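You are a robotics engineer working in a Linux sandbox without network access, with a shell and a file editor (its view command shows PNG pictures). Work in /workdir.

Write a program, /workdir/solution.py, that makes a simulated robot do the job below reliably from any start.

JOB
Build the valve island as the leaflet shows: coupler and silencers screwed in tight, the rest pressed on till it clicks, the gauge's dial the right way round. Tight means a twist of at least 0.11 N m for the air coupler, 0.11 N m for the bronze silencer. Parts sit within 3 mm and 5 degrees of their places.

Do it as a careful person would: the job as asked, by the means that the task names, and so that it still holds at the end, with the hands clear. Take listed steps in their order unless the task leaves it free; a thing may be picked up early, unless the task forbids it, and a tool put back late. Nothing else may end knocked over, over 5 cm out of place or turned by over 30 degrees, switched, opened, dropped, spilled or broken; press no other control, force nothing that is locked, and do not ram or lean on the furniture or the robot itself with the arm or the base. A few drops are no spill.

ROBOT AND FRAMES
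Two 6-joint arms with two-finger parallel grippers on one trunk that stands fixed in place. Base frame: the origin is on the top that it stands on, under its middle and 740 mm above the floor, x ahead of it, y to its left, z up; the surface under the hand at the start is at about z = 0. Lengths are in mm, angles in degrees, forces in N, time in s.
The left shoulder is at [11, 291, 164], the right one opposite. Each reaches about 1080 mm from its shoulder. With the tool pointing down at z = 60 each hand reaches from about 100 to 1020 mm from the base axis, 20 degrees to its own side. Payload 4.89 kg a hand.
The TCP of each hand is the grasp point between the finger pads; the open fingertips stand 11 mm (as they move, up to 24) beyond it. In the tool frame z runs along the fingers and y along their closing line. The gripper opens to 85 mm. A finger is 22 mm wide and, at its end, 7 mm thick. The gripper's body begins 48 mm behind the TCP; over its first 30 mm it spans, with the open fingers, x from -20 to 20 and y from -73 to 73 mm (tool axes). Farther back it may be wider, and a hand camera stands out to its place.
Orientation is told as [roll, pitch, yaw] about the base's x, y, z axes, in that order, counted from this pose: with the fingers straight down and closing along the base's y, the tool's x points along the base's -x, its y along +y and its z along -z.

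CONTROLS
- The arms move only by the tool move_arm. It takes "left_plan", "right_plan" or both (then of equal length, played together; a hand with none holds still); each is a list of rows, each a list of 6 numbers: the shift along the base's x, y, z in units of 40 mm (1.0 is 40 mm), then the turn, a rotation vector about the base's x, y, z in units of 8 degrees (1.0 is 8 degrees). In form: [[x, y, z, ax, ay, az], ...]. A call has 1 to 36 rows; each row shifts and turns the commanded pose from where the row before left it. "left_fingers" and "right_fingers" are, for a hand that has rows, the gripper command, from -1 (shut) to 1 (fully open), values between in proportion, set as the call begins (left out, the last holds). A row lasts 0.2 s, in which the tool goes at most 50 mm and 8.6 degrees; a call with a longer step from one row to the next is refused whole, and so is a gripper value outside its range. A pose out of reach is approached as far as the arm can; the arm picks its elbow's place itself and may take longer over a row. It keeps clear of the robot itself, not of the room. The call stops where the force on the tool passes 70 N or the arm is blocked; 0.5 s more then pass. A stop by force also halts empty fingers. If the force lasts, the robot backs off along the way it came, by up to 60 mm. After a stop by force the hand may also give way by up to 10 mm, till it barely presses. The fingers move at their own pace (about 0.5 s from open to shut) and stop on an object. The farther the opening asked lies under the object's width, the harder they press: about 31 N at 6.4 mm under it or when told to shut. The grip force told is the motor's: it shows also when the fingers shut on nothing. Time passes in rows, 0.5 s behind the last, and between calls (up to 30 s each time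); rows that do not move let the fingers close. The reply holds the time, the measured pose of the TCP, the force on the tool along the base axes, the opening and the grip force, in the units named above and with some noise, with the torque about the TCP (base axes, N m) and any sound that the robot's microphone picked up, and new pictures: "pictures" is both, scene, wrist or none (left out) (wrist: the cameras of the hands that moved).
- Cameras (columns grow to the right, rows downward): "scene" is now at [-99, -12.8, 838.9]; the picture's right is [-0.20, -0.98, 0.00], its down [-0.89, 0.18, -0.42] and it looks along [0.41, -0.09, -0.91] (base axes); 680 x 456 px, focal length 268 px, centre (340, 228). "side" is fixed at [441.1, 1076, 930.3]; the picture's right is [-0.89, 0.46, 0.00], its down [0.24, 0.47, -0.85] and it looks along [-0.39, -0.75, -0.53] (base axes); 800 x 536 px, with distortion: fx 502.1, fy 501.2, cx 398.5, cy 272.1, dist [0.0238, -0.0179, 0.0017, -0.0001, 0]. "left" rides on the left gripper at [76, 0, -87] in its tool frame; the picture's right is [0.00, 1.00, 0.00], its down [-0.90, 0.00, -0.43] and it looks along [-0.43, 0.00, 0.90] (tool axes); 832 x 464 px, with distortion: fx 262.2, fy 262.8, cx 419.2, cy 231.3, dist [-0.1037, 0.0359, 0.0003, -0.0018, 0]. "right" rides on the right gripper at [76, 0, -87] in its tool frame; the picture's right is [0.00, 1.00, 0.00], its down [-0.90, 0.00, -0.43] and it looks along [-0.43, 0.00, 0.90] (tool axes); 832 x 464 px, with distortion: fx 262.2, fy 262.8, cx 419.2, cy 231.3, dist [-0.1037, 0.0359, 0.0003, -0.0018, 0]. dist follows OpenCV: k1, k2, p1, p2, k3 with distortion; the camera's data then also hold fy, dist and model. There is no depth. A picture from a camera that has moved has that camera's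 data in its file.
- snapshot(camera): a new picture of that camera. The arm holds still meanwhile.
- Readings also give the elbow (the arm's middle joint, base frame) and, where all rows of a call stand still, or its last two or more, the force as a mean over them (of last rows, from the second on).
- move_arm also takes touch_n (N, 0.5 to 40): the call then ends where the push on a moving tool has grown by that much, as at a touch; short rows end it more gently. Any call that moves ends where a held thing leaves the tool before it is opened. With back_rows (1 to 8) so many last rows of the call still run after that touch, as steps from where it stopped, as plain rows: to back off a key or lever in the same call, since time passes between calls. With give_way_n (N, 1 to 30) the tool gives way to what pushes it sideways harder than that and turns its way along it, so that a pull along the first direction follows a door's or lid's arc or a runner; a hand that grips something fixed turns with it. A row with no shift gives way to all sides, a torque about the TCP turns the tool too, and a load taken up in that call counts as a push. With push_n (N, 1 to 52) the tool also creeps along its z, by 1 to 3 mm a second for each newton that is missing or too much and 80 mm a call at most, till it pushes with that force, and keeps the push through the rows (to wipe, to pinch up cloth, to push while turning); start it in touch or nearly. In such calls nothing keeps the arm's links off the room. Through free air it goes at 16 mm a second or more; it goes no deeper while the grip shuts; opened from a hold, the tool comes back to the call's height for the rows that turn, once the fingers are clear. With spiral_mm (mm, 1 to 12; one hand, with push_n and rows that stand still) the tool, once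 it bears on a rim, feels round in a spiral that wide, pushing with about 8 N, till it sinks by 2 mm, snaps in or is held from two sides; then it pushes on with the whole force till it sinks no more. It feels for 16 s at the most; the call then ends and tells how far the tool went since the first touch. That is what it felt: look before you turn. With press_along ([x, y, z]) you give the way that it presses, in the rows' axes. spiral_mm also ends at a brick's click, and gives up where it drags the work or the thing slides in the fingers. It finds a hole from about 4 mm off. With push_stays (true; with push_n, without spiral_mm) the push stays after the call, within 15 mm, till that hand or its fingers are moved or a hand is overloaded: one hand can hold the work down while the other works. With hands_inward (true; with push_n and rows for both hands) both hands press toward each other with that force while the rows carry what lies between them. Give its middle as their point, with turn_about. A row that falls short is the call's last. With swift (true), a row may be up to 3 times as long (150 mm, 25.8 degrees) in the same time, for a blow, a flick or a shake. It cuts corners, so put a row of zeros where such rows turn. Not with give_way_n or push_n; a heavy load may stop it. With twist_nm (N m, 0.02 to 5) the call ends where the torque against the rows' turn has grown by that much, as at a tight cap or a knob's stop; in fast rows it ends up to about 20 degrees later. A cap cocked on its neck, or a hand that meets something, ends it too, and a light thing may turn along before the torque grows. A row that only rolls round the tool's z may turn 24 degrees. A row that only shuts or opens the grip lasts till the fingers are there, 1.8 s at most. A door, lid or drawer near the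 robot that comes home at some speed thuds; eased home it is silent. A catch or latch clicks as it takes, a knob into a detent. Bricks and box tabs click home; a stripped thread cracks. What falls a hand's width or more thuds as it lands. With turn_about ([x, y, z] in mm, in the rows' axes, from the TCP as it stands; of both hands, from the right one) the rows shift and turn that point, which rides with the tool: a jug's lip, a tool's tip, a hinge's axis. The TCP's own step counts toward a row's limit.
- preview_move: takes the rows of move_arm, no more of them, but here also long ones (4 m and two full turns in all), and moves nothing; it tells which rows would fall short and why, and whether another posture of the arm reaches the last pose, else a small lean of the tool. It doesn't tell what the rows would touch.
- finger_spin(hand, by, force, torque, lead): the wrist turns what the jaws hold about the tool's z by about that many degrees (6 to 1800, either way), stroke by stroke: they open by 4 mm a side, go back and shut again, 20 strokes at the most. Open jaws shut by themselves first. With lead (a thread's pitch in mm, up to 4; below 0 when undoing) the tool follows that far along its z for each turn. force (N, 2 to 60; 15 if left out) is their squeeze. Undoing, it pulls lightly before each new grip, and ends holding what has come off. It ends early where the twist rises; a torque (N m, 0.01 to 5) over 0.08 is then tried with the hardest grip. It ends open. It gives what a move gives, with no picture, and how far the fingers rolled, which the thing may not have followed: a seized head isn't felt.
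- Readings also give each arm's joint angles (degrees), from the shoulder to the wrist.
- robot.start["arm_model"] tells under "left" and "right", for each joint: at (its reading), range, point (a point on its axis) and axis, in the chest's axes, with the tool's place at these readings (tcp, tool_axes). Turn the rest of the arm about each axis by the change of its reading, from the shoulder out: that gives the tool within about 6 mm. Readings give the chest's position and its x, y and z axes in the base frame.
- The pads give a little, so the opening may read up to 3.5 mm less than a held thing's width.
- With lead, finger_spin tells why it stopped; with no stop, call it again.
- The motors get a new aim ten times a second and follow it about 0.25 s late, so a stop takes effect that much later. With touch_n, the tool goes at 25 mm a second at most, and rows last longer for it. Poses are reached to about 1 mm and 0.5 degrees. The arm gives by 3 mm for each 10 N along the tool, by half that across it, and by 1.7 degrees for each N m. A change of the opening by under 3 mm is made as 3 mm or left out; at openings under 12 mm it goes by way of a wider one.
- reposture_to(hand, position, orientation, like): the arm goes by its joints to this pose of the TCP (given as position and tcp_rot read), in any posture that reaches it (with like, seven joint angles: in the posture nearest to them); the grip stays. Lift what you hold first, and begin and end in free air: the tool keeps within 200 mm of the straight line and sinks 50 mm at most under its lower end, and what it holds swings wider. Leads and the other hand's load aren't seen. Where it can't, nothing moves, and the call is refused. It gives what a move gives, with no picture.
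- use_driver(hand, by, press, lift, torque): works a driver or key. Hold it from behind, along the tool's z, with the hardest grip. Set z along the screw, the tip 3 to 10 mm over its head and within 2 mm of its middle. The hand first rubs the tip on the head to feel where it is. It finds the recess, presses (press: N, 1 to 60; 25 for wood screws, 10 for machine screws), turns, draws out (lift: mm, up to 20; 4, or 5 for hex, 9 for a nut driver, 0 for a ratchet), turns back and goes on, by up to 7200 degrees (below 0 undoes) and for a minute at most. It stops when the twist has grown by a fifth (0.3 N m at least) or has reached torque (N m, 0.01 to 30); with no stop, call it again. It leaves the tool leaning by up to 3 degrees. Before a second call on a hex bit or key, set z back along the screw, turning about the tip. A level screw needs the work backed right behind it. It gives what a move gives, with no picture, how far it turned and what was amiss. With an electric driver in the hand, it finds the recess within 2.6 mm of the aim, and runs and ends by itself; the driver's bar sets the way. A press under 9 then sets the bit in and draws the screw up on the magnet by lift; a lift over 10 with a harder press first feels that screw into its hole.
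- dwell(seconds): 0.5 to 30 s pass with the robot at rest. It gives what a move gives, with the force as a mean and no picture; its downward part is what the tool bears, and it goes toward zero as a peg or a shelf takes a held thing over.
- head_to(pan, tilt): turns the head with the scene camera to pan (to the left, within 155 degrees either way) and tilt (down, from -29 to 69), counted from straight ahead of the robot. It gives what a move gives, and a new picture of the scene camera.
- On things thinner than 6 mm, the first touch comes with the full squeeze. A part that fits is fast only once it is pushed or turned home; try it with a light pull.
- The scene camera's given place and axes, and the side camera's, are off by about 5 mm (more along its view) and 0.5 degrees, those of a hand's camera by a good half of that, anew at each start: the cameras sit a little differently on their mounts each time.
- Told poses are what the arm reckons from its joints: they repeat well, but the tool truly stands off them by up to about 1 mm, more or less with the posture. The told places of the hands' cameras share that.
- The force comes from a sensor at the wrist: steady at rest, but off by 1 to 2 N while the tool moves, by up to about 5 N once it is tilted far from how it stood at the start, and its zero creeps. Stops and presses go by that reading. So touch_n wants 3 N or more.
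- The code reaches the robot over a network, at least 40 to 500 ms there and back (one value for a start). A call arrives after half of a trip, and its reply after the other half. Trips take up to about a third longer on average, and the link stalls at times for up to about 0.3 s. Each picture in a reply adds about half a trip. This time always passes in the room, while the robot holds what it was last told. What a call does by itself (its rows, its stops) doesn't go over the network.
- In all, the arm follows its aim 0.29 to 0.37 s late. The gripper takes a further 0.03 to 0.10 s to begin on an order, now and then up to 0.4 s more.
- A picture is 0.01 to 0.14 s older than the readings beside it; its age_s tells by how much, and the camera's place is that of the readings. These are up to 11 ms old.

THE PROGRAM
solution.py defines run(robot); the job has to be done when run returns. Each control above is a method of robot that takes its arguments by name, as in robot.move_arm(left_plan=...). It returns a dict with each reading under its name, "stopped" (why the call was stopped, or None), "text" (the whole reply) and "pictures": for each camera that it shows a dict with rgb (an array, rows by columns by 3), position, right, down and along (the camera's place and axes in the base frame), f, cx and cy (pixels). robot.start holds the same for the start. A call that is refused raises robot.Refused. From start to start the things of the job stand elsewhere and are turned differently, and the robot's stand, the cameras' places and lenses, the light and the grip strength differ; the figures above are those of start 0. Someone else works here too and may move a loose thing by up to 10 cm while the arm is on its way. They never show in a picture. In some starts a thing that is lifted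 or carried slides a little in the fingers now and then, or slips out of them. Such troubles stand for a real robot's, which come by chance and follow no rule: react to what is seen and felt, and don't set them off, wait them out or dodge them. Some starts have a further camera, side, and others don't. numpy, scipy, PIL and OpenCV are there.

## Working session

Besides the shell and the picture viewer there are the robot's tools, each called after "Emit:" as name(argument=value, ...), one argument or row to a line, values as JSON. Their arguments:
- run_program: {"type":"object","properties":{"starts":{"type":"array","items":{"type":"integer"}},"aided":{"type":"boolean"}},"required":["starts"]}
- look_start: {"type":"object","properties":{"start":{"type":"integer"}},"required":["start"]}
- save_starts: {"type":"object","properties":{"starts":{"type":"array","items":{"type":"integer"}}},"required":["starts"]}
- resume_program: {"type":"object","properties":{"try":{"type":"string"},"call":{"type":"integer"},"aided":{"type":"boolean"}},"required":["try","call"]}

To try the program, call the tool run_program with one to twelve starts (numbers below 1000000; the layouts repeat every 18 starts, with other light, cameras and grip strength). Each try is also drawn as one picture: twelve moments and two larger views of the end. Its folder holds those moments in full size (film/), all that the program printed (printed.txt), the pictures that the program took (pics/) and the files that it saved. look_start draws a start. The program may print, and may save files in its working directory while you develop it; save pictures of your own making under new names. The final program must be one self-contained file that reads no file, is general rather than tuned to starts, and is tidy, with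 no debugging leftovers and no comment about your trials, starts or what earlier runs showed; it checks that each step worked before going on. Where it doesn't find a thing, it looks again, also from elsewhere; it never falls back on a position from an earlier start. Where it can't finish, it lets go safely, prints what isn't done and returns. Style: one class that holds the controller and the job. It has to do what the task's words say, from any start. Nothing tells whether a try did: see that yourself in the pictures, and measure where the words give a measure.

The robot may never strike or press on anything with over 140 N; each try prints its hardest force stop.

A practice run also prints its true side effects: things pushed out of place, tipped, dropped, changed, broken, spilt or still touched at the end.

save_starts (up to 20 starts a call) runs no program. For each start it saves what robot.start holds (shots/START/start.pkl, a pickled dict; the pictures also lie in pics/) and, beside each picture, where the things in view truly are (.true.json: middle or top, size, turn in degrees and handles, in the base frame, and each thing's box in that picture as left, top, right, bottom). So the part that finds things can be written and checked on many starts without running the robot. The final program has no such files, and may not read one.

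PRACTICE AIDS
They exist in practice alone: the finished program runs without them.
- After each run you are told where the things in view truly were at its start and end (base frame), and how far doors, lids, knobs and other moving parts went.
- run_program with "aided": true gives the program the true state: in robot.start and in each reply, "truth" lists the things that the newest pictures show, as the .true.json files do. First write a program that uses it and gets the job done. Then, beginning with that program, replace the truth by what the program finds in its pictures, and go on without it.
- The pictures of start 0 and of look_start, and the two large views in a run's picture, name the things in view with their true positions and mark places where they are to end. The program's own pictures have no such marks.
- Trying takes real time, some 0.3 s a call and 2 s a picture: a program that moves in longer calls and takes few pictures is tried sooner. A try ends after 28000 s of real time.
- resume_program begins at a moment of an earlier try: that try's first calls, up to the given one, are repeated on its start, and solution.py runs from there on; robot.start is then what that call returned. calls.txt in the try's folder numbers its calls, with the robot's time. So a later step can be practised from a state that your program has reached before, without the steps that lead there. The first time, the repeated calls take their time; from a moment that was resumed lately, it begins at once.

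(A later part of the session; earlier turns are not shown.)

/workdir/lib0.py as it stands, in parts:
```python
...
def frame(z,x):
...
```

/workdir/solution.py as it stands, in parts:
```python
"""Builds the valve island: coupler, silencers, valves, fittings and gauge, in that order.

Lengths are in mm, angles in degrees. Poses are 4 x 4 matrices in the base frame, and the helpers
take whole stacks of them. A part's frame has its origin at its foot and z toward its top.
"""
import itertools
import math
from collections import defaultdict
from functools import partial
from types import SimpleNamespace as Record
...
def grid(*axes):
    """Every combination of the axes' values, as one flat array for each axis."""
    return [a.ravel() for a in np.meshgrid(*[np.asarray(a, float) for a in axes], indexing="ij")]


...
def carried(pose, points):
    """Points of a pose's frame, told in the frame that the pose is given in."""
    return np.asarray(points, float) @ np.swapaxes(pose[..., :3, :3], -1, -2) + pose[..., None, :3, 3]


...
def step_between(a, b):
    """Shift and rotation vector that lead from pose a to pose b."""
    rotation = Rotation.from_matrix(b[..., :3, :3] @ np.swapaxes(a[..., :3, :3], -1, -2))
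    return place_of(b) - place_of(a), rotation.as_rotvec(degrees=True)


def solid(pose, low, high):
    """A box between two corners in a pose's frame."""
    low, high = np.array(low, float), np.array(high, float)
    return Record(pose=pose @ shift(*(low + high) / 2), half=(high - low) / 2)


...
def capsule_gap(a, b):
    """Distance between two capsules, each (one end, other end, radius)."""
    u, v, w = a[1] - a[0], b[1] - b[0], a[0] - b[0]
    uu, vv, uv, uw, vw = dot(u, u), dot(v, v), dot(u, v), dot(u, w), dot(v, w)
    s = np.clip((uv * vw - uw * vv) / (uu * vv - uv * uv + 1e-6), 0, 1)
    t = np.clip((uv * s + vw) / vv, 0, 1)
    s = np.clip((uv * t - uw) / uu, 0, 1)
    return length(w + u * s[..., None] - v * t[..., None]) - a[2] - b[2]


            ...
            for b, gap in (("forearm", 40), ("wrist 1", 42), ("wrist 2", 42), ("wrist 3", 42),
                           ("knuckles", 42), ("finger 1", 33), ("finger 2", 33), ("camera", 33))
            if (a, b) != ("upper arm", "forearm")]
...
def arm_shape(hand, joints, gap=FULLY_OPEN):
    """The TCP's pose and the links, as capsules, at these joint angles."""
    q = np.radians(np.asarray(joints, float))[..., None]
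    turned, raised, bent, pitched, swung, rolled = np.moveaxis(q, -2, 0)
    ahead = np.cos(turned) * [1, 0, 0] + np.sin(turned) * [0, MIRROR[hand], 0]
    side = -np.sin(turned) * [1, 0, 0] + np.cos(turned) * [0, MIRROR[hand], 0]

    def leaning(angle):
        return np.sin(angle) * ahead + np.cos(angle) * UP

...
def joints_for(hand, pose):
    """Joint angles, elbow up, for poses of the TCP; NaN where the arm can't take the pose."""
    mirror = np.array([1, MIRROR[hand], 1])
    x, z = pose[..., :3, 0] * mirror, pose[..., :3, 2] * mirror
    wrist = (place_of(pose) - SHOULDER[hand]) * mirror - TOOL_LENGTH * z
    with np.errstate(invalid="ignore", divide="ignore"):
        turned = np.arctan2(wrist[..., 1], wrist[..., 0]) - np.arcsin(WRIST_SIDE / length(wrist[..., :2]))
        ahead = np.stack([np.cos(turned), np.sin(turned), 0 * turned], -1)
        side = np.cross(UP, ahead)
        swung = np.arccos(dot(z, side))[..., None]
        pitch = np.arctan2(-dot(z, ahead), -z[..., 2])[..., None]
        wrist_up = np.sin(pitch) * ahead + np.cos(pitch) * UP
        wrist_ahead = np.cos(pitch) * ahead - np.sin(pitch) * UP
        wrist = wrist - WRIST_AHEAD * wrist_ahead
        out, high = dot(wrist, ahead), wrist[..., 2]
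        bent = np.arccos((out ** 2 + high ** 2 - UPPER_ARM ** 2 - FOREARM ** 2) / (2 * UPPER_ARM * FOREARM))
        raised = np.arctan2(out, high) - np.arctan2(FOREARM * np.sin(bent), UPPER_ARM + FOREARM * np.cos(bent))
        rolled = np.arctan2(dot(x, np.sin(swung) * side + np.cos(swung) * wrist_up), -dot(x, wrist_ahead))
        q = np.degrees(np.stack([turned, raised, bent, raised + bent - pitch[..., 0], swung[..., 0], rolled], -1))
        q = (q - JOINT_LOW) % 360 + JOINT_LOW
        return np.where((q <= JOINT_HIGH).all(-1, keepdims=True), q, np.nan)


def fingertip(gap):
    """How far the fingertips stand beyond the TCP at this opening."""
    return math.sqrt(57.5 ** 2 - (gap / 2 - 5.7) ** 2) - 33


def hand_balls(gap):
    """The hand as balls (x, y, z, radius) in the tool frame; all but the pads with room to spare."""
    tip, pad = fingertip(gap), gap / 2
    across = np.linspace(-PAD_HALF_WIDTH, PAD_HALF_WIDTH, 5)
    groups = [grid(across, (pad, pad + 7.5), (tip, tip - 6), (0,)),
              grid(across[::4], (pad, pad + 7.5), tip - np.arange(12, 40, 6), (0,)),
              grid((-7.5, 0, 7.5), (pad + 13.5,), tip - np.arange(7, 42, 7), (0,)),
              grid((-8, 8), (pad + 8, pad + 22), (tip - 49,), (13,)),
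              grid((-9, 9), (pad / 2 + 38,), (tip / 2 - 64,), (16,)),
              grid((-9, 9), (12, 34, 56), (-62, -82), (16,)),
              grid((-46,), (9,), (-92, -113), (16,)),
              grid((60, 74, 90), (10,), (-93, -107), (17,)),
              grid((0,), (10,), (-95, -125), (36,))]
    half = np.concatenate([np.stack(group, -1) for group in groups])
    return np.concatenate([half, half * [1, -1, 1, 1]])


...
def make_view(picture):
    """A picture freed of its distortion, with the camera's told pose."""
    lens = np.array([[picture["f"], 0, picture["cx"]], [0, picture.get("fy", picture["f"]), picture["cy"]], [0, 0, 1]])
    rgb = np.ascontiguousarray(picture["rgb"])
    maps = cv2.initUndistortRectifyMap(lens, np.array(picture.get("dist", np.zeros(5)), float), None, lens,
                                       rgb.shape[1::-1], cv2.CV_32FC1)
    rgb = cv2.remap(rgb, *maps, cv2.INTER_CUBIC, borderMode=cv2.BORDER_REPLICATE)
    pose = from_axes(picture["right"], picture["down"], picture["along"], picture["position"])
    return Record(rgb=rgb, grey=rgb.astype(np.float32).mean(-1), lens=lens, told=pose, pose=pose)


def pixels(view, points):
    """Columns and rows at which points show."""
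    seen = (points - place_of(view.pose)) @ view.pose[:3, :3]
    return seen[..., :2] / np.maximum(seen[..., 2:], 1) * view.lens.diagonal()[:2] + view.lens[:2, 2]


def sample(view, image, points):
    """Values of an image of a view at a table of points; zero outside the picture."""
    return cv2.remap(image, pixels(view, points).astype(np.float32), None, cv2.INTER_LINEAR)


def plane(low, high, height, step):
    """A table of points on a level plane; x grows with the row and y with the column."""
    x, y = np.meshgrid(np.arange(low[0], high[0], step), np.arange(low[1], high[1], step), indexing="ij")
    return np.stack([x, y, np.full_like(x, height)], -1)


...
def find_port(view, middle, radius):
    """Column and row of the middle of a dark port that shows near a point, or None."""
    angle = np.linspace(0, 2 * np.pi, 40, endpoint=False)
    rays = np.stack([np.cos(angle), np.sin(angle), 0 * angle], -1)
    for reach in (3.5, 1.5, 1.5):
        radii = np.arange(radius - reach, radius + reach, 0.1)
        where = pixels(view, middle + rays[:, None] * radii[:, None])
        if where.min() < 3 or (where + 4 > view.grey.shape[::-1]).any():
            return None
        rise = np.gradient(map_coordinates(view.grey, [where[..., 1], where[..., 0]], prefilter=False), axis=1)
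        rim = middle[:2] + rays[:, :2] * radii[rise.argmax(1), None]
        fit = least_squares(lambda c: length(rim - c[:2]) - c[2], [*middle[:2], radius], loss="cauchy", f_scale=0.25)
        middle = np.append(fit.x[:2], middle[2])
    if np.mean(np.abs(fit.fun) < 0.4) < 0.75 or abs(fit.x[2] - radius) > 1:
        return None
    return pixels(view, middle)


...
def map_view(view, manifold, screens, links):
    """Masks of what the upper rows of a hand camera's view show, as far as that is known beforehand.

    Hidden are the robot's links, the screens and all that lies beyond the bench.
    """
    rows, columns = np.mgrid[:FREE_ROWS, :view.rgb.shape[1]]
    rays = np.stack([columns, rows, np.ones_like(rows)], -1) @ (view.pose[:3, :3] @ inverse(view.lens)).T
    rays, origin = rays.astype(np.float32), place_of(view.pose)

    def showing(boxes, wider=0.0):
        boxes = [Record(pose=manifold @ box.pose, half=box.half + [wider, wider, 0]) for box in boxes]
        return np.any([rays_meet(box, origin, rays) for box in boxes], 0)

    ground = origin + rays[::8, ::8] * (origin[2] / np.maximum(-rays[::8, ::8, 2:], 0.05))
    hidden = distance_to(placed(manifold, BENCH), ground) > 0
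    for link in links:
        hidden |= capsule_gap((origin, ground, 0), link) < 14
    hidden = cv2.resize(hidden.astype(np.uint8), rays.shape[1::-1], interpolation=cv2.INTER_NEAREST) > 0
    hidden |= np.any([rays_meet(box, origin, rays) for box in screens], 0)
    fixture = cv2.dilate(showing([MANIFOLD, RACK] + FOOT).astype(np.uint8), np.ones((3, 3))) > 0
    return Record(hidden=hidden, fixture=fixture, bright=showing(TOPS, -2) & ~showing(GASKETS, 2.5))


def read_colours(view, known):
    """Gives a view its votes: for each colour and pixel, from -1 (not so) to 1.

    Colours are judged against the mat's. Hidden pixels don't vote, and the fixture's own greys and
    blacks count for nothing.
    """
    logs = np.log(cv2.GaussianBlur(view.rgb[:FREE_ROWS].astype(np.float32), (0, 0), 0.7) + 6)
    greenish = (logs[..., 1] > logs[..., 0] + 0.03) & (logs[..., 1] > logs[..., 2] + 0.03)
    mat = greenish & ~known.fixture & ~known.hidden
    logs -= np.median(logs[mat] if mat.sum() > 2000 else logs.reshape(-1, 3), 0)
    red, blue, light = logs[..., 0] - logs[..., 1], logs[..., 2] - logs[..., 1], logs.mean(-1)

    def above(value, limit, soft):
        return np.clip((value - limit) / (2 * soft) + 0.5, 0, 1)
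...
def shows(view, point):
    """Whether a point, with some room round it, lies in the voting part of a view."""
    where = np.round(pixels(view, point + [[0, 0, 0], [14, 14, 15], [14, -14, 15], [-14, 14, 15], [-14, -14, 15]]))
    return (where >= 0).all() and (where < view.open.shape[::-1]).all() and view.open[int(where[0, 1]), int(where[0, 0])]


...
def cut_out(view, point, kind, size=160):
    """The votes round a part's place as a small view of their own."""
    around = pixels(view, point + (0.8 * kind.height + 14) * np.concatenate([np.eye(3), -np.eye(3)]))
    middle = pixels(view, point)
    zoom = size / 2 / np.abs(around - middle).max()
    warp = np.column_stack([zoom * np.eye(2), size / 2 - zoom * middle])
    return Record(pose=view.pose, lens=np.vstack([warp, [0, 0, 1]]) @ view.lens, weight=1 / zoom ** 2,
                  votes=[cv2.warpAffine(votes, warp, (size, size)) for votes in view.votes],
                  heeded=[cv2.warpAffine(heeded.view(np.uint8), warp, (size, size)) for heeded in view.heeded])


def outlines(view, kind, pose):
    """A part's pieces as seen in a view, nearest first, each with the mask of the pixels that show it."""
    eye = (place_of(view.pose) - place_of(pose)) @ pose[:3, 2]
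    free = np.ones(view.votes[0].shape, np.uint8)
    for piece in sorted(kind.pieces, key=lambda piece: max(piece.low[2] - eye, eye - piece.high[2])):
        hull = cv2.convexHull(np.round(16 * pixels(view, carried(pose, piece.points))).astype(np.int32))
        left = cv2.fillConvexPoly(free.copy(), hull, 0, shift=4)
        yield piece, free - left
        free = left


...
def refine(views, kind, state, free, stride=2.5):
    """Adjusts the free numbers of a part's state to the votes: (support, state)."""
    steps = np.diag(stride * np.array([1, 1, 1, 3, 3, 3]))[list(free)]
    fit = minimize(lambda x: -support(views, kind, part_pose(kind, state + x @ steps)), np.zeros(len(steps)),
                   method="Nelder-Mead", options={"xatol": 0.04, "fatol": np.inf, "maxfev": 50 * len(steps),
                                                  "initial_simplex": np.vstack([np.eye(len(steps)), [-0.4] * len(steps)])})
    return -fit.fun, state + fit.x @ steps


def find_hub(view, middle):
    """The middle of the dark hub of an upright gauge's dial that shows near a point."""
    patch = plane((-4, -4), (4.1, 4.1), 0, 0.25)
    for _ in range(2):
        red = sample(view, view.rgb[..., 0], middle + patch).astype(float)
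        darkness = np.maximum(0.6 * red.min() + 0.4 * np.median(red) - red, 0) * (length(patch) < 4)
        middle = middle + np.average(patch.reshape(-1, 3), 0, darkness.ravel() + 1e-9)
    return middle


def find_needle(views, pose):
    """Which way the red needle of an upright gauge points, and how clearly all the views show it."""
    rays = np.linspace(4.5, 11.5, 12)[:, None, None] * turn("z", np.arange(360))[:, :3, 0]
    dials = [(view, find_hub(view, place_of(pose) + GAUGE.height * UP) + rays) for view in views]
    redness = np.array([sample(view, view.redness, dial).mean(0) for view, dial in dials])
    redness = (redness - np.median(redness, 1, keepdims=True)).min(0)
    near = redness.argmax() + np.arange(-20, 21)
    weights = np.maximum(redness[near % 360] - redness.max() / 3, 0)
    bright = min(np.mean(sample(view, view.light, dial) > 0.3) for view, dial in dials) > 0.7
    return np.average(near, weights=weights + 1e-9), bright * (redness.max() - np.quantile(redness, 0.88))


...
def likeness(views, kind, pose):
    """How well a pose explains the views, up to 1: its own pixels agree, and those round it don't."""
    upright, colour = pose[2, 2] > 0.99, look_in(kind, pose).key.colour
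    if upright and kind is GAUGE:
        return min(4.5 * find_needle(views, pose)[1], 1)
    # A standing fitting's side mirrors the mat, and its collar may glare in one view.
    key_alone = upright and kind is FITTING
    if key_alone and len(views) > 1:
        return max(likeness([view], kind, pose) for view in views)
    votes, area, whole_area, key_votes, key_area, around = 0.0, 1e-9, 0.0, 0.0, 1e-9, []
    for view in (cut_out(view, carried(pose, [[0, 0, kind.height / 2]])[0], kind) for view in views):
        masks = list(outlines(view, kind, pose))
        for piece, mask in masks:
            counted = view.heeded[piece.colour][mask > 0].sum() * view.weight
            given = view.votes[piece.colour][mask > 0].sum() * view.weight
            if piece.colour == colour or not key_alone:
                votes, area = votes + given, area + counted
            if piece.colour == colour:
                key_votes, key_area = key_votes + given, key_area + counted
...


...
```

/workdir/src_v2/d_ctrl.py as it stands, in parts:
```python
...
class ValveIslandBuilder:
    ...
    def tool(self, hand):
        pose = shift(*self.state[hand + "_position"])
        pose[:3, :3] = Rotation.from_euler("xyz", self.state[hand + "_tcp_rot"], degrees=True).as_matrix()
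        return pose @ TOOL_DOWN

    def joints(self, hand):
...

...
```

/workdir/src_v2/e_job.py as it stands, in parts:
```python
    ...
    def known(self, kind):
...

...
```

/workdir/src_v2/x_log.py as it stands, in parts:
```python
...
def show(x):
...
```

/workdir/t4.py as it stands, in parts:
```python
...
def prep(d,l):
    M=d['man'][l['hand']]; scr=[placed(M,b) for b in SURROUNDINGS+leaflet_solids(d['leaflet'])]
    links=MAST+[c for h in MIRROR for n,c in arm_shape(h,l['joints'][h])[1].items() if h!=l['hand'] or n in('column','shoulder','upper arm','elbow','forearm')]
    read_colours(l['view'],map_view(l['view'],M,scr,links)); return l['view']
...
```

```bash
cd /workdir; cat > src/a_geo.py <<'EOF'
"""Builds the valve island: coupler, silencers, valves, fittings and gauge, in that order.

The scene camera finds the manifold, and its ports serve to calibrate the hand cameras, which find the
loose parts. A part that lies is first stood up on the mat. Then it is taken from above and screwed in
till the twist is reached, or pressed on till it clicks.

Lengths are in mm, angles in degrees. Poses are 4 x 4 matrices in the base frame, and the helpers take
whole stacks of them. A part's frame has its origin at its foot and z toward its top.
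"""
import itertools
import math
from collections import defaultdict
from functools import partial
from types import SimpleNamespace as Record

import cv2
import numpy as np
from scipy.ndimage import map_coordinates
from scipy.optimize import least_squares, minimize
from scipy.spatial.transform import Rotation

# ----------------------------------------------------------------------------------------------------
# Poses and shapes
# ----------------------------------------------------------------------------------------------------

HERE = np.eye(4)
UP = np.array([0.0, 0.0, 1.0])
LEVEL = np.array([1.0, 1.0, 0.0])
TOOL_DOWN = np.diag([-1.0, 1.0, -1.0, 1.0])


def length(v):
    return np.linalg.norm(v, axis=-1)


def dot(a, b):
    return (a * b).sum(-1)


def wrapped(degrees):
    return (degrees + 180) % 360 - 180


def grid(*axes):
    """Every combination of the axes' values, as one flat array for each axis."""
    return [a.ravel() for a in np.meshgrid(*[np.asarray(a, float) for a in axes], indexing="ij")]


def lattice(*axes):
    """Every combination of the axes' values, one to a row."""
    return np.stack(grid(*axes), -1)


def shift(x=0.0, y=0.0, z=0.0):
    offset = np.stack(np.broadcast_arrays(x, y, z), -1)
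    pose = np.tile(np.eye(4), offset.shape[:-1] + (1, 1))
    pose[..., :3, 3] = offset
    return pose


def turn(axis, degrees):
    angle = np.radians(degrees)
    i, j = {"x": (1, 2), "y": (2, 0), "z": (0, 1)}[axis]
    pose = np.tile(np.eye(4), np.shape(angle) + (1, 1))
    pose[..., i, i] = pose[..., j, j] = np.cos(angle)
    pose[..., j, i], pose[..., i, j] = np.sin(angle), -np.sin(angle)
    return pose


def from_axes(x, y, z, origin):
    pose = shift(*np.moveaxis(np.asarray(origin, float), -1, 0))
    pose[..., :3, :3] = np.stack([x, y, z], -1)
    return pose


def inverse(pose):
    return np.linalg.inv(pose)


def place_of(pose):
    return pose[..., :3, 3]


def carried(pose, points):
    """Points of a pose's frame, told in the frame that the pose is given in."""
    return np.asarray(points, float) @ np.swapaxes(pose[..., :3, :3], -1, -2) + pose[..., None, :3, 3]


def bearing(v):
    return np.degrees(np.arctan2(v[..., 1], v[..., 0]))


def heading(degrees):
    """Level unit vectors with these bearings."""
    return turn("z", degrees)[..., :3, 0]


def tilt_of(pose):
    """The angle between a pose's z axis and the vertical."""
    return np.degrees(np.arccos(np.clip(pose[..., 2, 2], -1, 1)))


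def step_between(a, b):
    """Shift and rotation vector that lead from pose a to pose b."""
    rotation = Rotation.from_matrix(b[..., :3, :3] @ np.swapaxes(a[..., :3, :3], -1, -2))
    return place_of(b) - place_of(a), rotation.as_rotvec(degrees=True)


def solid(pose, low, high):
    """A box between two corners in a pose's frame."""
    low, high = np.array(low, float), np.array(high, float)
    return Record(pose=pose @ shift(*(low + high) / 2), half=(high - low) / 2)


def placed(pose, boxes, grown=0.0):
    """Boxes of a pose's frame, told in the frame that the pose is given in."""
    return [Record(pose=pose @ box.pose, half=box.half + grown) for box in boxes]


def distance_to(boxes, points):
    """Signed distance of points from the nearest of some boxes."""
    nearest = np.full(np.shape(points)[:-1], np.inf)
    for box in boxes:
        over = np.abs((points - place_of(box.pose)) @ box.pose[:3, :3]) - box.half
        nearest = np.minimum(nearest, length(np.maximum(over, 0)) + np.minimum(over.max(-1), 0))
    return nearest


def capsule_gap(a, b):
    """Distance between two capsules, each (one end, other end, radius)."""
    u, v, w = a[1] - a[0], b[1] - b[0], a[0] - b[0]
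    uu, vv, uv, uw, vw = dot(u, u), dot(v, v), dot(u, v), dot(u, w), dot(v, w)
    s = np.clip((uv * vw - uw * vv) / (uu * vv - uv * uv + 1e-6), 0, 1)
    t = np.clip((uv * s + vw) / vv, 0, 1)
    s = np.clip((uv * t - uw) / uu, 0, 1)
    return length(w + u * s[..., None] - v * t[..., None]) - a[2] - b[2]


# ----------------------------------------------------------------------------------------------------
# The robot
# ----------------------------------------------------------------------------------------------------

HANDS = ("right", "left")
MIRROR = {"right": 1.0, "left": -1.0}
OTHER = {"right": "left", "left": "right"}
SHOULDER = {"right": np.array([60.0, -420.0, 164.0]), "left": np.array([60.0, 420.0, 164.0])}
UPPER_ARM, FOREARM, WRIST_SIDE, WRIST_AHEAD, TOOL_LENGTH = 425.0, 392.0, 134.0, 100.0, 242.0
JOINT_LOW = np.array([-168, -90, 18, -62, 32, -170])
JOINT_HIGH = np.array([168, 108, 157.5, 268, 143, 170])
PARKED = np.array([85.0, -20, 46, 26, 90, 0])
MAST = [(np.array([-30.0, 0, 0]), np.array([0.0, 0, 40]), 55),
        (np.array([0.0, 0, 80]), np.array([55.0, 0, 80]), 32),
        (np.array([0.0, 0, 90]), np.array([-150.0, 0, 800]), 40)]
CAMERA_IN_TOOL = from_axes([0, 1, 0], [-0.9033, 0, -0.4291], [-0.4291, 0, 0.9033], [76, 0, -87])
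PAD_HALF_WIDTH, PAD_THICKNESS, FULLY_OPEN = 11.0, 7.5, 85.0
# The distances that the robot keeps between the links of one arm.
OWN_GAPS = [(inner, outer, gap)
            for inner in ("column", "shoulder", "upper arm")
            for outer, gap in (("forearm", 40), ("wrist 1", 42), ("wrist 2", 42), ("wrist 3", 42),
                               ("knuckles", 42), ("finger 1", 33), ("finger 2", 33), ("camera", 33))
            if (inner, outer) != ("upper arm", "forearm")]
# The links as rows of balls: how many, and from where to where along a capsule whose ends are 0 and 1.
LINK_BALLS = (("upper arm", 7, 0, 1.1), ("elbow", 3, 0, 1), ("forearm", 10, 0, 1.09),
              ("wrist 1", 4, -0.07, 1), ("wrist 2", 5, -0.12, 1), ("wrist 3", 4, -0.07, 1))


def arm_shape(hand, joints, gap=FULLY_OPEN):
    """The TCP's pose and the links, as capsules, at these joint angles."""
    q = np.radians(np.asarray(joints, float))[..., None]
    turned, raised, bent, pitched, swung, rolled = np.moveaxis(q, -2, 0)
    ahead = np.cos(turned) * [1, 0, 0] + np.sin(turned) * [0, MIRROR[hand], 0]
    side = -np.sin(turned) * [1, 0, 0] + np.cos(turned) * [0, MIRROR[hand], 0]

    def leaning(angle):
        return np.sin(angle) * ahead + np.cos(angle) * UP

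    upper, fore = leaning(raised), leaning(raised + bent)
    wrist_up, wrist_ahead = leaning(raised + bent - pitched), leaning(raised + bent - pitched + np.pi / 2)
    base = SHOULDER[hand] + 0 * ahead
    shoulder, elbow = base + 138 * side, base + UPPER_ARM * upper + 7 * side
    wrist_1 = elbow + FOREARM * fore
    wrist_2 = wrist_1 + (WRIST_SIDE - 7) * side
    wrist_3 = wrist_2 + WRIST_AHEAD * wrist_ahead
    z = np.cos(swung) * side - np.sin(swung) * wrist_up
    x = np.sin(rolled) * (np.sin(swung) * side + np.cos(swung) * wrist_up) - np.cos(rolled) * wrist_ahead
    y = np.cross(z, x)
    tcp = wrist_3 + TOOL_LENGTH * z
    links = {"column": (base - 164 * UP, base + 20 * UP, 62),
             "shoulder": (shoulder - 100 * side, shoulder + 20 * side, 60),
             "upper arm": (shoulder, shoulder + 400 * upper, 50),
             "elbow": (elbow + 20 * side, elbow + 140 * side, 55),
             "forearm": (elbow + 10 * fore, wrist_1, 38),
             "wrist 1": (wrist_1 - 20 * side, wrist_2, 40),
             "wrist 2": (wrist_2 - 10 * wrist_ahead, wrist_3 + 10 * wrist_ahead, 40),
             "wrist 3": (wrist_3 - 20 * z, tcp - 95 * z, 40),
             "knuckles": (tcp - 65 * z - 55 * y, tcp - 65 * z + 55 * y, 20),
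             "finger 1": (tcp - 50 * z - (30 + 0.3 * gap) * y, tcp - (5.5 + gap / 2) * y, 14),
             "finger 2": (tcp - 50 * z + (30 + 0.3 * gap) * y, tcp + (5.5 + gap / 2) * y, 14),
             "camera": (tcp - 100 * z + 30 * x, tcp - 100 * z + 80 * x, 24)}
    return from_axes(x, y, z, tcp), links


def joints_for(hand, pose):
    """Joint angles, elbow up, for poses of the TCP; NaN where the arm can't take the pose."""
    mirror = np.array([1, MIRROR[hand], 1])
    x, z = pose[..., :3, 0] * mirror, pose[..., :3, 2] * mirror
    wrist = (place_of(pose) - SHOULDER[hand]) * mirror - TOOL_LENGTH * z
    with np.errstate(invalid="ignore", divide="ignore"):
        turned = np.arctan2(wrist[..., 1], wrist[..., 0]) - np.arcsin(WRIST_SIDE / length(wrist[..., :2]))
        ahead = np.stack([np.cos(turned), np.sin(turned), 0 * turned], -1)
        side = np.cross(UP, ahead)
        swung = np.arccos(dot(z, side))[..., None]
        pitch = np.arctan2(-dot(z, ahead), -z[..., 2])[..., None]
        wrist_up = np.sin(pitch) * ahead + np.cos(pitch) * UP
        wrist_ahead = np.cos(pitch) * ahead - np.sin(pitch) * UP
        wrist = wrist - WRIST_AHEAD * wrist_ahead
        out, high = dot(wrist, ahead), wrist[..., 2]
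        bent = np.arccos((out ** 2 + high ** 2 - UPPER_ARM ** 2 - FOREARM ** 2) / (2 * UPPER_ARM * FOREARM))
        sag = np.arctan2(FOREARM * np.sin(bent), UPPER_ARM + FOREARM * np.cos(bent))
        raised = np.arctan2(out, high) - sag
        rolled = np.arctan2(dot(x, np.sin(swung) * side + np.cos(swung) * wrist_up), -dot(x, wrist_ahead))
        q = np.stack([turned, raised, bent, raised + bent - pitch[..., 0], swung[..., 0], rolled], -1)
        q = (np.degrees(q) - JOINT_LOW) % 360 + JOINT_LOW
        return np.where((q <= JOINT_HIGH).all(-1, keepdims=True), q, np.nan)


def fingertip(gap):
    """How far the fingertips stand beyond the TCP at this opening."""
    return math.sqrt(57.5 ** 2 - (gap / 2 - 5.7) ** 2) - 33


def fingertip_corners(gap):
    """The edges of both fingertips, as points in the tool frame."""
    sides = np.outer((-1, 1), (gap / 2, gap / 2 + PAD_THICKNESS)).ravel()
    return lattice((-PAD_HALF_WIDTH, 0, PAD_HALF_WIDTH), sides, (fingertip(gap),))


def hand_balls(gap):
    """The hand as balls (x, y, z, radius) in the tool frame; all but the pads with room to spare."""
    tip, pad = fingertip(gap), gap / 2
    across, faces = np.linspace(-PAD_HALF_WIDTH, PAD_HALF_WIDTH, 5), (pad, pad + PAD_THICKNESS)
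    half = np.concatenate([lattice(across, faces, (tip, tip - 6), (0,)),
                           lattice(across[::4], faces, tip - np.arange(12, 40, 6), (0,)),
                           lattice((-7.5, 0, 7.5), (pad + 13.5,), tip - np.arange(7, 42, 7), (0,)),
                           lattice((-8, 8), (pad + 8, pad + 22), (tip - 49,), (13,)),
                           lattice((-9, 9), (pad / 2 + 38,), (tip / 2 - 64,), (16,)),
                           lattice((-9, 9), (12, 34, 56), (-62, -82), (16,)),
                           lattice((-46,), (9,), (-92, -113), (16,)),
                           lattice((60, 74, 90), (10,), (-93, -107), (17,)),
                           lattice((0,), (10,), (-95, -125), (36,))])
    return np.concatenate([half, half * [1, -1, 1, 1]])


def arm_balls(tool, links, gap, load):
    """Middles and radii of the balls that make up an arm, its hand and the points that ride with it."""
    balls = np.concatenate([hand_balls(gap), np.pad(np.reshape(load, (-1, 3)), ((0, 0), (0, 1)))])
    middles, radii = [carried(tool, balls[:, :3])], [balls[:, 3]]
    for name, count, first, last in LINK_BALLS:
        start, end, radius = links[name]
        middles.append(start[:, None] + (end - start)[:, None] * np.linspace(first, last, count)[:, None])
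        radii.append(np.full(count, radius + 10))
    return np.concatenate(middles, 1), np.concatenate(radii)


def room_to_itself(hand, links, other_joints):
    """What is to spare before an arm comes too near to its own links, the mast or the other arm."""
    others = MAST + list(arm_shape(OTHER[hand], other_joints)[1].values())
    others = [np.array(column, float)[:, None] for column in zip(*others)]
    spare = [length((links["wrist 3"][0] - SHOULDER[hand]) * LEVEL) - 125]
    spare += [capsule_gap(links[inner], links[outer]) - gap + 6 for inner, outer, gap in OWN_GAPS]
    spare += [capsule_gap(link, others).min(0) - 22 for link in list(links.values())[2:]]
    return np.min(spare, 0)


def joint_path(hand, waypoints):
    """Joint angles along straight lines through the waypoints, one set for each row of a move."""
    path = [waypoints[0]]
    for a, b in zip(waypoints, waypoints[1:]):
        poses, _ = arm_shape(hand, np.linspace(a, b, 21))
        moved, turned = step_between(poses[:-1], poses[1:])
        rows = max(20 * length(moved).max() / 46, 20 * length(turned).max() / 8, np.abs(b - a).max() / 9, 1)
        path.extend(np.linspace(a, b, math.ceil(rows) + 1)[1:])
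    return np.array(path)


def vias(hand, joints):
    """The joint angles themselves, and raised or folded postures near them for a way to go by."""
    pose, _ = arm_shape(hand, joints)
    outward = heading(bearing(place_of(pose) - SHOULDER[hand]))
    offsets = [35 * UP, 80 * UP, 160 * UP, (90, 0, 40), (190, 0, 120),
               70 * outward + 40 * UP, 150 * outward + 80 * UP]
    raised = joints_for(hand, shift(*np.transpose(offsets)) @ pose)
    folded = np.array([[joints[0] - back, 0, bent, bent, 90, joints[5]]
                       for back, bent in ((0, 90), (0, 60), (35, 80))])
    return [joints] + [via for via in [*raised, *folded] if np.isfinite(via).all()]


EOF
cat > src/b_model.py <<'EOF'
# ----------------------------------------------------------------------------------------------------
# The bench, told in the manifold's frame
# ----------------------------------------------------------------------------------------------------

MANIFOLD_TOP, RACK_TOP = 36.0, 20.0
STATIONS = (100, 50, 0, -50, -100)
MANIFOLD = solid(HERE, (-56, -166, 0), (56, 166, MANIFOLD_TOP))
RACK = solid(HERE, (-92, -347, 0), (72, -213, RACK_TOP))
FEET = ([solid(HERE, (-65, -172, 0), (65, 172, 8))]
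        + [solid(shift(x, y), (-9, -8, 0), (9, 8, 6)) for x in (-39, 39) for y in (-180, 180)])
FIXTURE = [MANIFOLD, RACK] + FEET
TOPS = [Record(pose=shift(z=box.half[2]) @ box.pose, half=box.half * [1, 1, 0.01])
        for box in (MANIFOLD, RACK)]
GASKETS = [solid(shift(20, y, MANIFOLD_TOP), (-32, -12, 0), (32, 12, 0.5)) for y in STATIONS]
PINS = [solid(shift(20, y, MANIFOLD_TOP), (-23, -5, 0), (20, 5, 10)) for y in STATIONS]
# The manifold's ports (x, y and radius) and the rack's holes.
PORTS = np.array([(34, 148, 5.15), (-34, 148, 6.55), (-32, -148, 6.55), (34, -148, 6.55)]
                 + [(-40, y, 5.15) for y in STATIONS])
RACK_HOLES = np.array([(x, y - 280, RACK_TOP)
                       for x, row in ((52, (47, 0, -47)), (-10, (40, 0, -47)), (-70, (40, 0, -40)))
                       for y in row])
# Kept out of: the wall behind the bench, and the tools and work places at either side.
SURROUNDINGS = [solid(HERE, low, high) for low, high in (
    ((425, -1500, 0), (600, 1500, 1500)), ((-400, -1400, 0), (450, -720, 130)),
    ((-41, 450, 0), (-19, 540, 8)), ((-54, 465, 0), (-6, 525, 70)),
    ((-70, 598, 0), (70, 1200, 170)), ((180, 510, 0), (450, 1200, 280)))]
# The leaflet stands like a tent: its width, the length of its face and how far that leans back.
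LEAFLET_WIDTH, LEAFLET_FACE, LEAFLET_LEAN = 420.0, 300.0, 28.0
# The part of the bench where loose parts may lie.
BENCH = solid(HERE, (-355, -535, -1), (400, 590, 200))
# Searches of the bench, ever wider and nearer: two corners and the camera's distance.
SEARCHES = (((-300, -490), (300, 490), 310), ((-345, -525), (390, 580), 290), ((-345, -525), (390, 580), 210))
# Points to look down on, for what has fallen between the things on the manifold or beside the rack.
NOOKS = [(10, y, MANIFOLD_TOP) for y in (125, 75, 25, -25, -75, -125, -190, -280)]

# ----------------------------------------------------------------------------------------------------
# The parts
# ----------------------------------------------------------------------------------------------------

# Sinter and brass are the redder and the yellower kind of bronze.
COLOURS = GREY, WHITE, BLACK, DULL, BRONZE, BLUE, GREEN, ORANGE, SINTER, BRASS = range(10)


def drum(colour, bottom, top, radius, top_radius=None, x=0.0):
    """A round piece of a part."""
    angle, end = grid(np.radians(np.arange(0, 360, 22.5)), (0, 1))
    radii = np.where(end > 0, top_radius or radius, radius)
    points = np.stack([x + radii * np.cos(angle), radii * np.sin(angle), bottom + end * (top - bottom)], -1)
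    return Record(colour=colour, points=points, low=points.min(0), high=points.max(0))


def block(colour, low, high):
    """A box-shaped piece of a part."""
    points = lattice(*zip(low, high))
    return Record(colour=colour, points=points, low=points.min(0), high=points.max(0))


def make_look(key, rests, marks=None, faintest=0.35):
    """A way in which a part shows.

    The key is the piece whose colour gives it away, at least so faintly, and the marks are the points at
    which that colour shows best. Each rest is a tilt, a roll and the height of the part's middle.
    """
    return Record(key=key, rests=rests, marks=marks or [(key.low + key.high) / 2], faintest=faintest)


def make_kind(name, pieces, looks, hold, widths, push, sinks=0.0, holes=(), crown=None, threaded=False):
    """A kind of part.

    pieces: its shape, from the foot up.
    looks: its usual look, then those that only a fall leads to.
    hold, widths: the stretch of its height that fingers can hold, and its width there (two if not round).
    push, crown: the first force to press it with, and the place for a fingertip if not its very top.
    sinks, holes: how deep it goes into a hole, and the holes in which it may be found standing.
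    """
    points = np.concatenate([piece.points for piece in pieces])
    height = points[:, 2].max()
    return Record(name=name, pieces=pieces, points=points, height=height, looks=looks, hold=hold,
                  widths=widths, round=len(widths) == 1, push=push, crown=crown or (0, 0, height),
                  sinks=sinks, holes=np.reshape(holes, (-1, 3)), threaded=threaded)


def valve(name, colour):
    base, body = block(DULL, (-32, -12, 0), (32, 12, 12)), block(colour, (-32, -12, 12), (32, 12, 36))
    on_top = [block(GREY, (-17, -10, 36), (3, 10, 36.2)), drum(BRONZE, 36, 36.5, 3.3, x=-24),
              block(DULL, (6, -11.5, 36.2), (30.5, 11.5, 48)), drum(GREY, 48, 51, 5, x=18)]
    rests = [(0, 0, 25.5), (90, 90, 12), (90, -90, 12), (90, 0, 32), (90, 180, 32)]
    looks = [make_look(body, rests, [(0, 0, 24), (-25, 0, 36)]),
             make_look(base, [(162, 180, 20)], [(0, 0, 0), (18, 0, 0)])]
    return make_kind(name, [base, body] + on_top, looks, (11, 36), (24, 64), 30, crown=(-8, 0, 36))


def coupler():
    pieces = [drum(BRONZE, 0, 6, 6), drum(GREY, 6, 26, 11.3), drum(GREY, 26, 47, 5.5)]
    looks = [make_look(pieces[1], [(0, 0, 23.5), (90, 180, 11)])]
    return make_kind("coupler", pieces, looks, (10, 26), (22,), 8, 6, RACK_HOLES, threaded=True)


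def silencer():
    pieces = [drum(BRONZE, 0, 6.5, 6), drum(BRASS, 6.5, 14.5, 10.3), drum(SINTER, 14.5, 42, 10, 9)]
    looks = [make_look(pieces[2], [(0, 0, 21), (90, 180, 10)]), make_look(pieces[1], [(180, 180, 21)])]
    return make_kind("silencer", pieces, looks, (10, 40), (20,), 8, 7, RACK_HOLES, threaded=True)


def fitting():
    pieces = [drum(BRONZE, 0, 11, 4.3, 5), drum(GREY, 11, 29, 8), drum(BLUE, 30, 34.5, 7.5)]
    looks = [make_look(pieces[2], [(0, 0, 17.25), (90, 180, 8)], faintest=0.15)]
    return make_kind("fitting", pieces, looks, (14, 30), (16,), 38, 11, RACK_HOLES)


def gauge():
    case, dial = drum(BLACK, 23, 37, 16.5), drum(WHITE, 37, 37.1, 15.2)
    pieces = [drum(BRONZE, 0, 11, 4, 5), drum(BRONZE, 11, 23, 7), case, dial]
    fallen = [(61, 180, 12.3), (90, 180, 16.5), (180, 180, 18.5)]
    looks = [make_look(dial, [(0, 0, 18.5)]), make_look(case, fallen, [(0, 0, 30), (15, 0, 30)], 0.2)]
    holes = [*RACK_HOLES, (*PORTS[0, :2], MANIFOLD_TOP)]
    return make_kind("gauge", pieces, looks, (22, 37), (33,), 30, 10.5, holes)


ORANGE_VALVE = valve("orange valve", ORANGE)
BLUE_VALVE = valve("blue valve", BLUE)
GREEN_VALVE = valve("green valve", GREEN)
SILENCER, FITTING, GAUGE, COUPLER = silencer(), fitting(), gauge(), coupler()
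KINDS = [ORANGE_VALVE, BLUE_VALVE, GREEN_VALVE, SILENCER, FITTING, GAUGE, COUPLER]

# The leaflet's steps: which part goes where on the manifold.
VALVES = (ORANGE_VALVE, BLUE_VALVE, GREEN_VALVE, BLUE_VALVE, GREEN_VALVE)
STEPS = ([(COUPLER, -34, 148), (SILENCER, -32, -148), (SILENCER, 34, -148)]
         + [(kind, 20, y) for kind, y in zip(VALVES, STATIONS)]
         + [(FITTING, -40, y) for y in STATIONS]
         + [(GAUGE, 34, 148)])
# The needle at rest, counted from the dial's twelve o'clock, which is the gauge's x axis.
NEEDLE_BEARING = 135.0
# A gauge that is turned by more than this in its port is fitted anew.
DIAL_TOLERANCE = 3.0
# The twist that threads are tightened to, well over the 0.11 N m asked for, and their pitch.
TIGHT, PITCH = 0.2, 1.5
# A thread that stops before the least turn is crossed; one that goes past the most hasn't caught.
LEAST_TURN, MOST_TURN = 800, 1500
# How high over a grasp or a place the hand begins and ends its straight way down and up.
HOVER = 55.0
# The room that the fingers keep to other things at a grasp, unless a part can't be had so.
LEAST_ROOM = 0.8
# How often a step is tried before it is given up.
TRIES = 24


def make_part(kind, pose, **more):
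    solids = [solid(pose, piece.low, piece.high) for piece in kind.pieces]
    return Record(kind=kind, pose=pose, solids=solids, **more)


def solids_of(parts):
    return [box for part in parts for box in part.solids]


def middle_of(part):
    return place_of(part.pose) + part.pose[:3, 2] * part.kind.height / 2


def part_pose(kind, state):
    """A part's pose from its state: the place of its middle, its yaw, its tilt and its roll."""
    pose = np.eye(4)
    pose[:3, :3] = Rotation.from_euler("ZYZ", state[3:], degrees=True).as_matrix()
    pose[:3, 3] = state[:3] - pose[:3, 2] * kind.height / 2
    return pose


def alike(kind, pose):
    """All the poses in which a part is the same as in this one."""
    dial_counts = kind is GAUGE and pose[2, 2] > 0.95
    return pose @ turn("z", np.arange(0, 360 if kind.round and not dial_counts else 1, 15))


def grips_across(kind):
    """Grips with the pads on a part's sides: (fingertips' pose, width, lean, cost, whether it is rough).

    Leaning fingers reach as far round the part as the bench allows when it lies there.
    """
    low, high = kind.hold
    held = lattice((0,), (0,), np.arange(low, high + 1))
    sides = range(0, 360 if kind is GAUGE else 1, 15) if kind.round else range(0, 360, 90)
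    for side, lean, shallow in itertools.product(sides, np.arange(0, 181, 7.5), (0, 2.5)):
        if kind.round and side != 0 and lean > 30:
            continue
        width, depth = (kind.widths[0], kind.widths[-1])[::-1 if side % 180 else 1]
        sine, cosine = math.sin(math.radians(lean)), math.cos(math.radians(lean))
        beyond = min(depth / 2 - PAD_HALF_WIDTH * abs(cosine) - 1.8, 5) - shallow if sine > 0.3 else 0
        heights = held[:, 2] + (shallow if sine <= 0.3 else 0)
        tips = turn("z", side) @ shift(-beyond, 0, heights) @ turn("y", lean) @ TOOL_DOWN
        on_pad = carried(inverse(tips), held)
        contact = np.clip(np.minimum(PAD_HALF_WIDTH - np.abs(on_pad[..., 0]), -on_pad[..., 2]) / 2, 0, 1)
        area = contact.sum(1)
        off_middle = np.abs(contact @ held[:, 2] / (area + 1e-9) - (low + high) / 2)
        best = (area - 0.2 * off_middle).argmax()
        if area[best] > 4.5:
            cost = 2 * max(12 - area[best], 0) + shallow
            for along in (0, -5, 5, -9, 9) if lean % 15 == 0 and sine > 0.8 else (0,):
                yield shift(z=along) @ tips[best], width, lean, cost + abs(along), along != 0


def grips_end_to_end(kind):
    """Like grips_across, with the pads on a part's foot and top."""
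    middle = shift(0 if kind.round else 18, 0, kind.height / 2)
    for side, aside, skew, depth in itertools.product(
            (0,) if kind.round else (90, 270), (0, -3.5, 3.5, -7, 7), (0, -8, 8, -16, 16, -24, 24), (4, 1)):
        if abs(aside) + kind.height / 2 * math.sin(math.radians(abs(skew))) < 11.5:
            tip = middle @ turn("z", side) @ turn("y", 90) @ TOOL_DOWN @ turn("z", 90 + skew)
            cost = 25 + abs(aside) + abs(skew) / 2 - depth
            yield tip @ shift(aside, 0, depth), kind.height + 1, 90, cost, True


def grips_for(kind):
    """The ways to hold a part: the TCP's poses in the part's frame, and for each its width, lean and cost.

    The lean is the angle between the fingers and the part's axis. Rough grips only serve to get a part
    out of a corner.
    """
    grips = [*grips_across(kind), *grips_end_to_end(kind)]
    grips += [(tip @ turn("z", 180), *rest) for tip, *rest in grips]
    tips, widths, leans, costs, rough = map(np.array, zip(*grips))
    poses = tips @ shift(z=[-fingertip(width) for width in widths])
    return Record(poses=poses, widths=widths, leans=leans, costs=costs, rough=rough)


EOF
cat > src/c_vision.py <<'EOF'
# ----------------------------------------------------------------------------------------------------
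# Pictures of the fixed things
# ----------------------------------------------------------------------------------------------------

def make_view(picture):
    """A picture freed of its distortion, with the camera's told pose."""
    lens = np.array([[picture["f"], 0, picture["cx"]],
                     [0, picture.get("fy", picture["f"]), picture["cy"]], [0, 0, 1]])
    distortion = np.array(picture.get("dist", np.zeros(5)), float)
    rgb = np.ascontiguousarray(picture["rgb"])
    maps = cv2.initUndistortRectifyMap(lens, distortion, None, lens, rgb.shape[1::-1], cv2.CV_32FC1)
    rgb = cv2.remap(rgb, *maps, cv2.INTER_CUBIC, borderMode=cv2.BORDER_REPLICATE)
    pose = from_axes(picture["right"], picture["down"], picture["along"], picture["position"])
    return Record(rgb=rgb, grey=rgb.astype(np.float32).mean(-1), lens=lens, told=pose, pose=pose)


def pixels(view, points):
    """Columns and rows at which points show."""
    seen = (points - place_of(view.pose)) @ view.pose[:3, :3]
    return seen[..., :2] / np.maximum(seen[..., 2:], 1) * view.lens.diagonal()[:2] + view.lens[:2, 2]


def rays_through(view, columns, rows):
    """The directions in which pixels look."""
    return np.stack([columns, rows, np.ones_like(rows)], -1) @ (view.pose[:3, :3] @ inverse(view.lens)).T


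def sample(view, image, points):
    """Values of an image of a view at a table of points; zero outside the picture."""
    return cv2.remap(image, pixels(view, points).astype(np.float32), None, cv2.INTER_LINEAR)


def plane(low, high, height, step):
    """A table of points on a level plane; x grows with the row and y with the column."""
    x, y = np.meshgrid(np.arange(low[0], high[0], step), np.arange(low[1], high[1], step), indexing="ij")
    return np.stack([x, y, np.full_like(x, height)], -1)


def match_manifold(view, low, high, yaws, step):
    """Best match of the manifold's bright top and dark gaskets in a region: (score, pose)."""
    table = plane(np.asarray(low) - 200.0, np.asarray(high) + 200.0, MANIFOLD_TOP, step)
    seen = np.log(sample(view, view.grey, table) + 30)
    patch = plane((-195.0, -195.0), (195.0, 195.0), MANIFOLD_TOP, step)
    best = (-1.0, None)
    for yaw in yaws:
        points = carried(turn("z", -yaw), patch)
        outside = distance_to([MANIFOLD], points)
        bright, near = (outside <= 0) & (distance_to(GASKETS, points) > 0), outside < 18
        template = np.where(near, bright - bright[near].mean(), 0).astype(np.float32)
        mean, square = (cv2.matchTemplate(image, near.astype(np.float32), cv2.TM_CCORR) / near.sum()
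                        for image in (seen, seen * seen))
        spread = np.sqrt(np.maximum(square - mean * mean, 0.01) * near.sum()) * np.linalg.norm(template)
        scores = cv2.matchTemplate(seen, template, cv2.TM_CCORR) / spread
        row, column = np.unravel_index(scores.argmax(), scores.shape)
        if scores.max() > best[0]:
            best = (scores.max(), shift(*(table[row, column] - patch[0, 0])) @ turn("z", yaw))
    return best


def match_leaflet(view, front):
    """The pose of the middle of the leaflet's front edge, from its bright face near a guessed pose."""
    up, along = np.linspace(15, LEAFLET_FACE - 15, 8), np.linspace(-0.47, 0.47, 12) * LEAFLET_WIDTH

    def outline(out):
        edges = [lattice((0,), along, (-out, -out, LEAFLET_FACE + out)),
                 lattice((0,), (-LEAFLET_WIDTH / 2 - out, LEAFLET_WIDTH / 2 + out), up)]
        return carried(turn("y", LEAFLET_LEAN), np.concatenate(edges))

    shade = np.log(view.grey + 20)
    for margin, wide, count, yaw in ((12, 180, 25, 15), (7, 16, 9, 4), (4, 5, 9, 1.5)):
        steps = np.linspace(-wide, wide, count)
        x, y, angle = grid(steps, steps, np.linspace(-yaw, yaw, 9))
        poses = front @ shift(x, y) @ turn("z", angle)
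        inside, outside = (sample(view, shade, carried(poses, outline(out))) for out in (-margin, margin))
        front = poses[np.where(outside > 0, np.clip(inside - outside, -0.8, 0.8), 0).mean(-1).argmax()]
    return front


def leaflet_solid(front):
    """The face of the standing leaflet and the room behind it."""
    half = LEAFLET_WIDTH / 2 + 5
    return solid(front @ turn("y", LEAFLET_LEAN), (-4, -half, -100), (175, half, LEAFLET_FACE + 5))


def find_port(view, middle, radius):
    """Column and row of the middle of a dark port that shows near a point, or None."""
    rays = heading(np.arange(0, 360, 9))
    for reach in (3.5, 1.5, 1.5):
        radii = np.arange(radius - reach, radius + reach, 0.1)
        where = pixels(view, middle + rays[:, None] * radii[:, None])
        if where.min() < 3 or (where + 4 > view.grey.shape[::-1]).any():
            return None
        grey = map_coordinates(view.grey, [where[..., 1], where[..., 0]], prefilter=False)
        rim = middle[:2] + rays[:, :2] * radii[np.gradient(grey, axis=1).argmax(1), None]
        fit = least_squares(lambda circle: length(rim - circle[:2]) - circle[2], [*middle[:2], radius],
                            loss="cauchy", f_scale=0.25)
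        middle = np.append(fit.x[:2], middle[2])
    if np.mean(np.abs(fit.fun) < 0.4) < 0.75 or abs(fit.x[2] - radius) > 1:
        return None
    return pixels(view, middle)


def fit_camera(views, manifold):
    """How a hand's camera sits off its told pose, and the manifold's pose, from views of the ports.

    Gives None if the views don't agree.
    """
    ports = np.column_stack([PORTS[:, :2], np.full(len(PORTS), MANIFOLD_TOP)])

    def unpack(x):
        mount = shift(*x[:3])
        mount[:3, :3] = Rotation.from_rotvec(x[3:6], degrees=True).as_matrix()
        for view in views:
            view.pose = view.told @ mount
        return mount, shift(x[6], x[7], x[9]) @ turn("z", x[8])

    def errors(x):
        places = carried(unpack(x)[1], ports)
        misses = [pixels(view, places[k]) - seen for view, k, seen in sightings]
        return np.concatenate(misses + [x[:3] / 8, x[3:6], x[9:]])

    middle, yaw = manifold[:2, 3], bearing(manifold[:3, 0])
    x = np.array([0, 0, 0, 0, 0, 0, *middle, yaw, 0])
    guesses = [match_manifold(view, middle - 30, middle + 30, yaw + np.arange(-2, 3), 1.5)[1]
               for view in views]
    for _ in range(3):
        sightings = [(view, k, find_port(view, place, PORTS[k, 2]))
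                     for view, guess in zip(views, guesses) for k, place in enumerate(carried(guess, ports))]
        sightings = [sighting for sighting in sightings if sighting[2] is not None]
        if len(sightings) < 12:
            return None
        fit = least_squares(errors, x, loss="soft_l1", f_scale=0.5)
        x = fit.x
        guesses = [unpack(x)[1]] * len(views)
    return unpack(x) if np.median(np.abs(fit.fun)) < 0.7 else None


# ----------------------------------------------------------------------------------------------------
# Pictures of the loose parts
# ----------------------------------------------------------------------------------------------------

# A hand camera's rows above this one are free of the fingers.
FREE_ROWS = 245


def rays_meet(boxes, origin, rays):
    """Which of the rays from a point pass through one of some boxes before they reach the bench."""
    met = np.zeros(rays.shape[:-1], bool)
    for box in boxes:
        start = ((origin - place_of(box.pose)) @ box.pose[:3, :3]).astype(np.float32)
        near, far = 0, np.float32(origin[2]) / np.maximum(-rays[..., 2], 1e-3)
        for axis in range(3):
            way = rays @ box.pose[:3, axis].astype(np.float32) + np.float32(1e-9)
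            a, b = (-box.half[axis] - start[axis]) / way, (box.half[axis] - start[axis]) / way
            near, far = np.maximum(near, np.minimum(a, b)), np.minimum(far, np.maximum(a, b))
        met |= near < far
    return met


def map_view(view, manifold, screens, links):
    """Masks of what the upper rows of a hand camera's view show, as far as that is known beforehand.

    Hidden are the robot's links, the screens and all that lies beyond the bench.
    """
    rows, columns = np.mgrid[:FREE_ROWS, :view.rgb.shape[1]]
    rays, origin = rays_through(view, columns, rows).astype(np.float32), place_of(view.pose)

    def showing(boxes, wider=0.0):
        return rays_meet(placed(manifold, boxes, wider * LEVEL), origin, rays)

    ground = origin + rays[::8, ::8] * (origin[2] / np.maximum(-rays[::8, ::8, 2:], 0.05))
    hidden = distance_to(placed(manifold, [BENCH]), ground) > 0
    for link in links:
        hidden |= capsule_gap((origin, ground, 0), link) < 14
    hidden = cv2.resize(hidden.astype(np.uint8), rays.shape[1::-1], interpolation=cv2.INTER_NEAREST) > 0
    return Record(hidden=hidden | rays_meet(screens, origin, rays),
                  fixture=cv2.dilate(showing(FIXTURE).astype(np.uint8), np.ones((3, 3))) > 0,
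                  bright=showing(TOPS, -2) & ~showing(GASKETS, 2.5))


def read_colours(view, known):
    """Gives a view its votes: for each colour and pixel, from -1 (not so) to 1.

    Colours are judged against the mat's. Hidden pixels don't vote, and the fixture's own greys and
    blacks count for nothing.
    """
    logs = np.log(cv2.GaussianBlur(view.rgb[:FREE_ROWS].astype(np.float32), (0, 0), 0.7) + 6)
    greenish = (logs[..., 1] > logs[..., 0] + 0.03) & (logs[..., 1] > logs[..., 2] + 0.03)
    mat = greenish & ~known.fixture & ~known.hidden
    logs -= np.median(logs[mat] if mat.sum() > 2000 else logs.reshape(-1, 3), 0)
    red, blue, light = logs[..., 0] - logs[..., 1], logs[..., 2] - logs[..., 1], logs.mean(-1)

    def above(value, limit, soft):
        return np.clip((value - limit) / (2 * soft) + 0.5, 0, 1)

    bright = np.maximum(light, 0)
    share = np.zeros((len(COLOURS),) + light.shape, np.float32)
    share[BLUE] = above(blue - 0.7 * np.maximum(red, 0), 0.27, 0.1)
    share[GREEN] = above(0.35 * bright - red - blue, 0.36, 0.1)
    share[GREEN] *= above(-red, 0.03, 0.05) * above(-blue, 0, 0.05)
    share[ORANGE] = above(red + 0.25 * blue, 0.56, 0.08)
    share[BRONZE] = above(-blue, 0.14, 0.08) * above(red, 0.16, 0.08) * (1 - share[ORANGE])
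    neutral = above(red + 0.1 * bright, 0.17, 0.06) * np.clip(1 - share.sum(0), 0, 1)
    share[GREY] = neutral * above(light, -0.75, 0.3)
    share[BLACK] = np.maximum(neutral * above(-light, 0.1, 0.4), above(-light, 1.2, 0.3))
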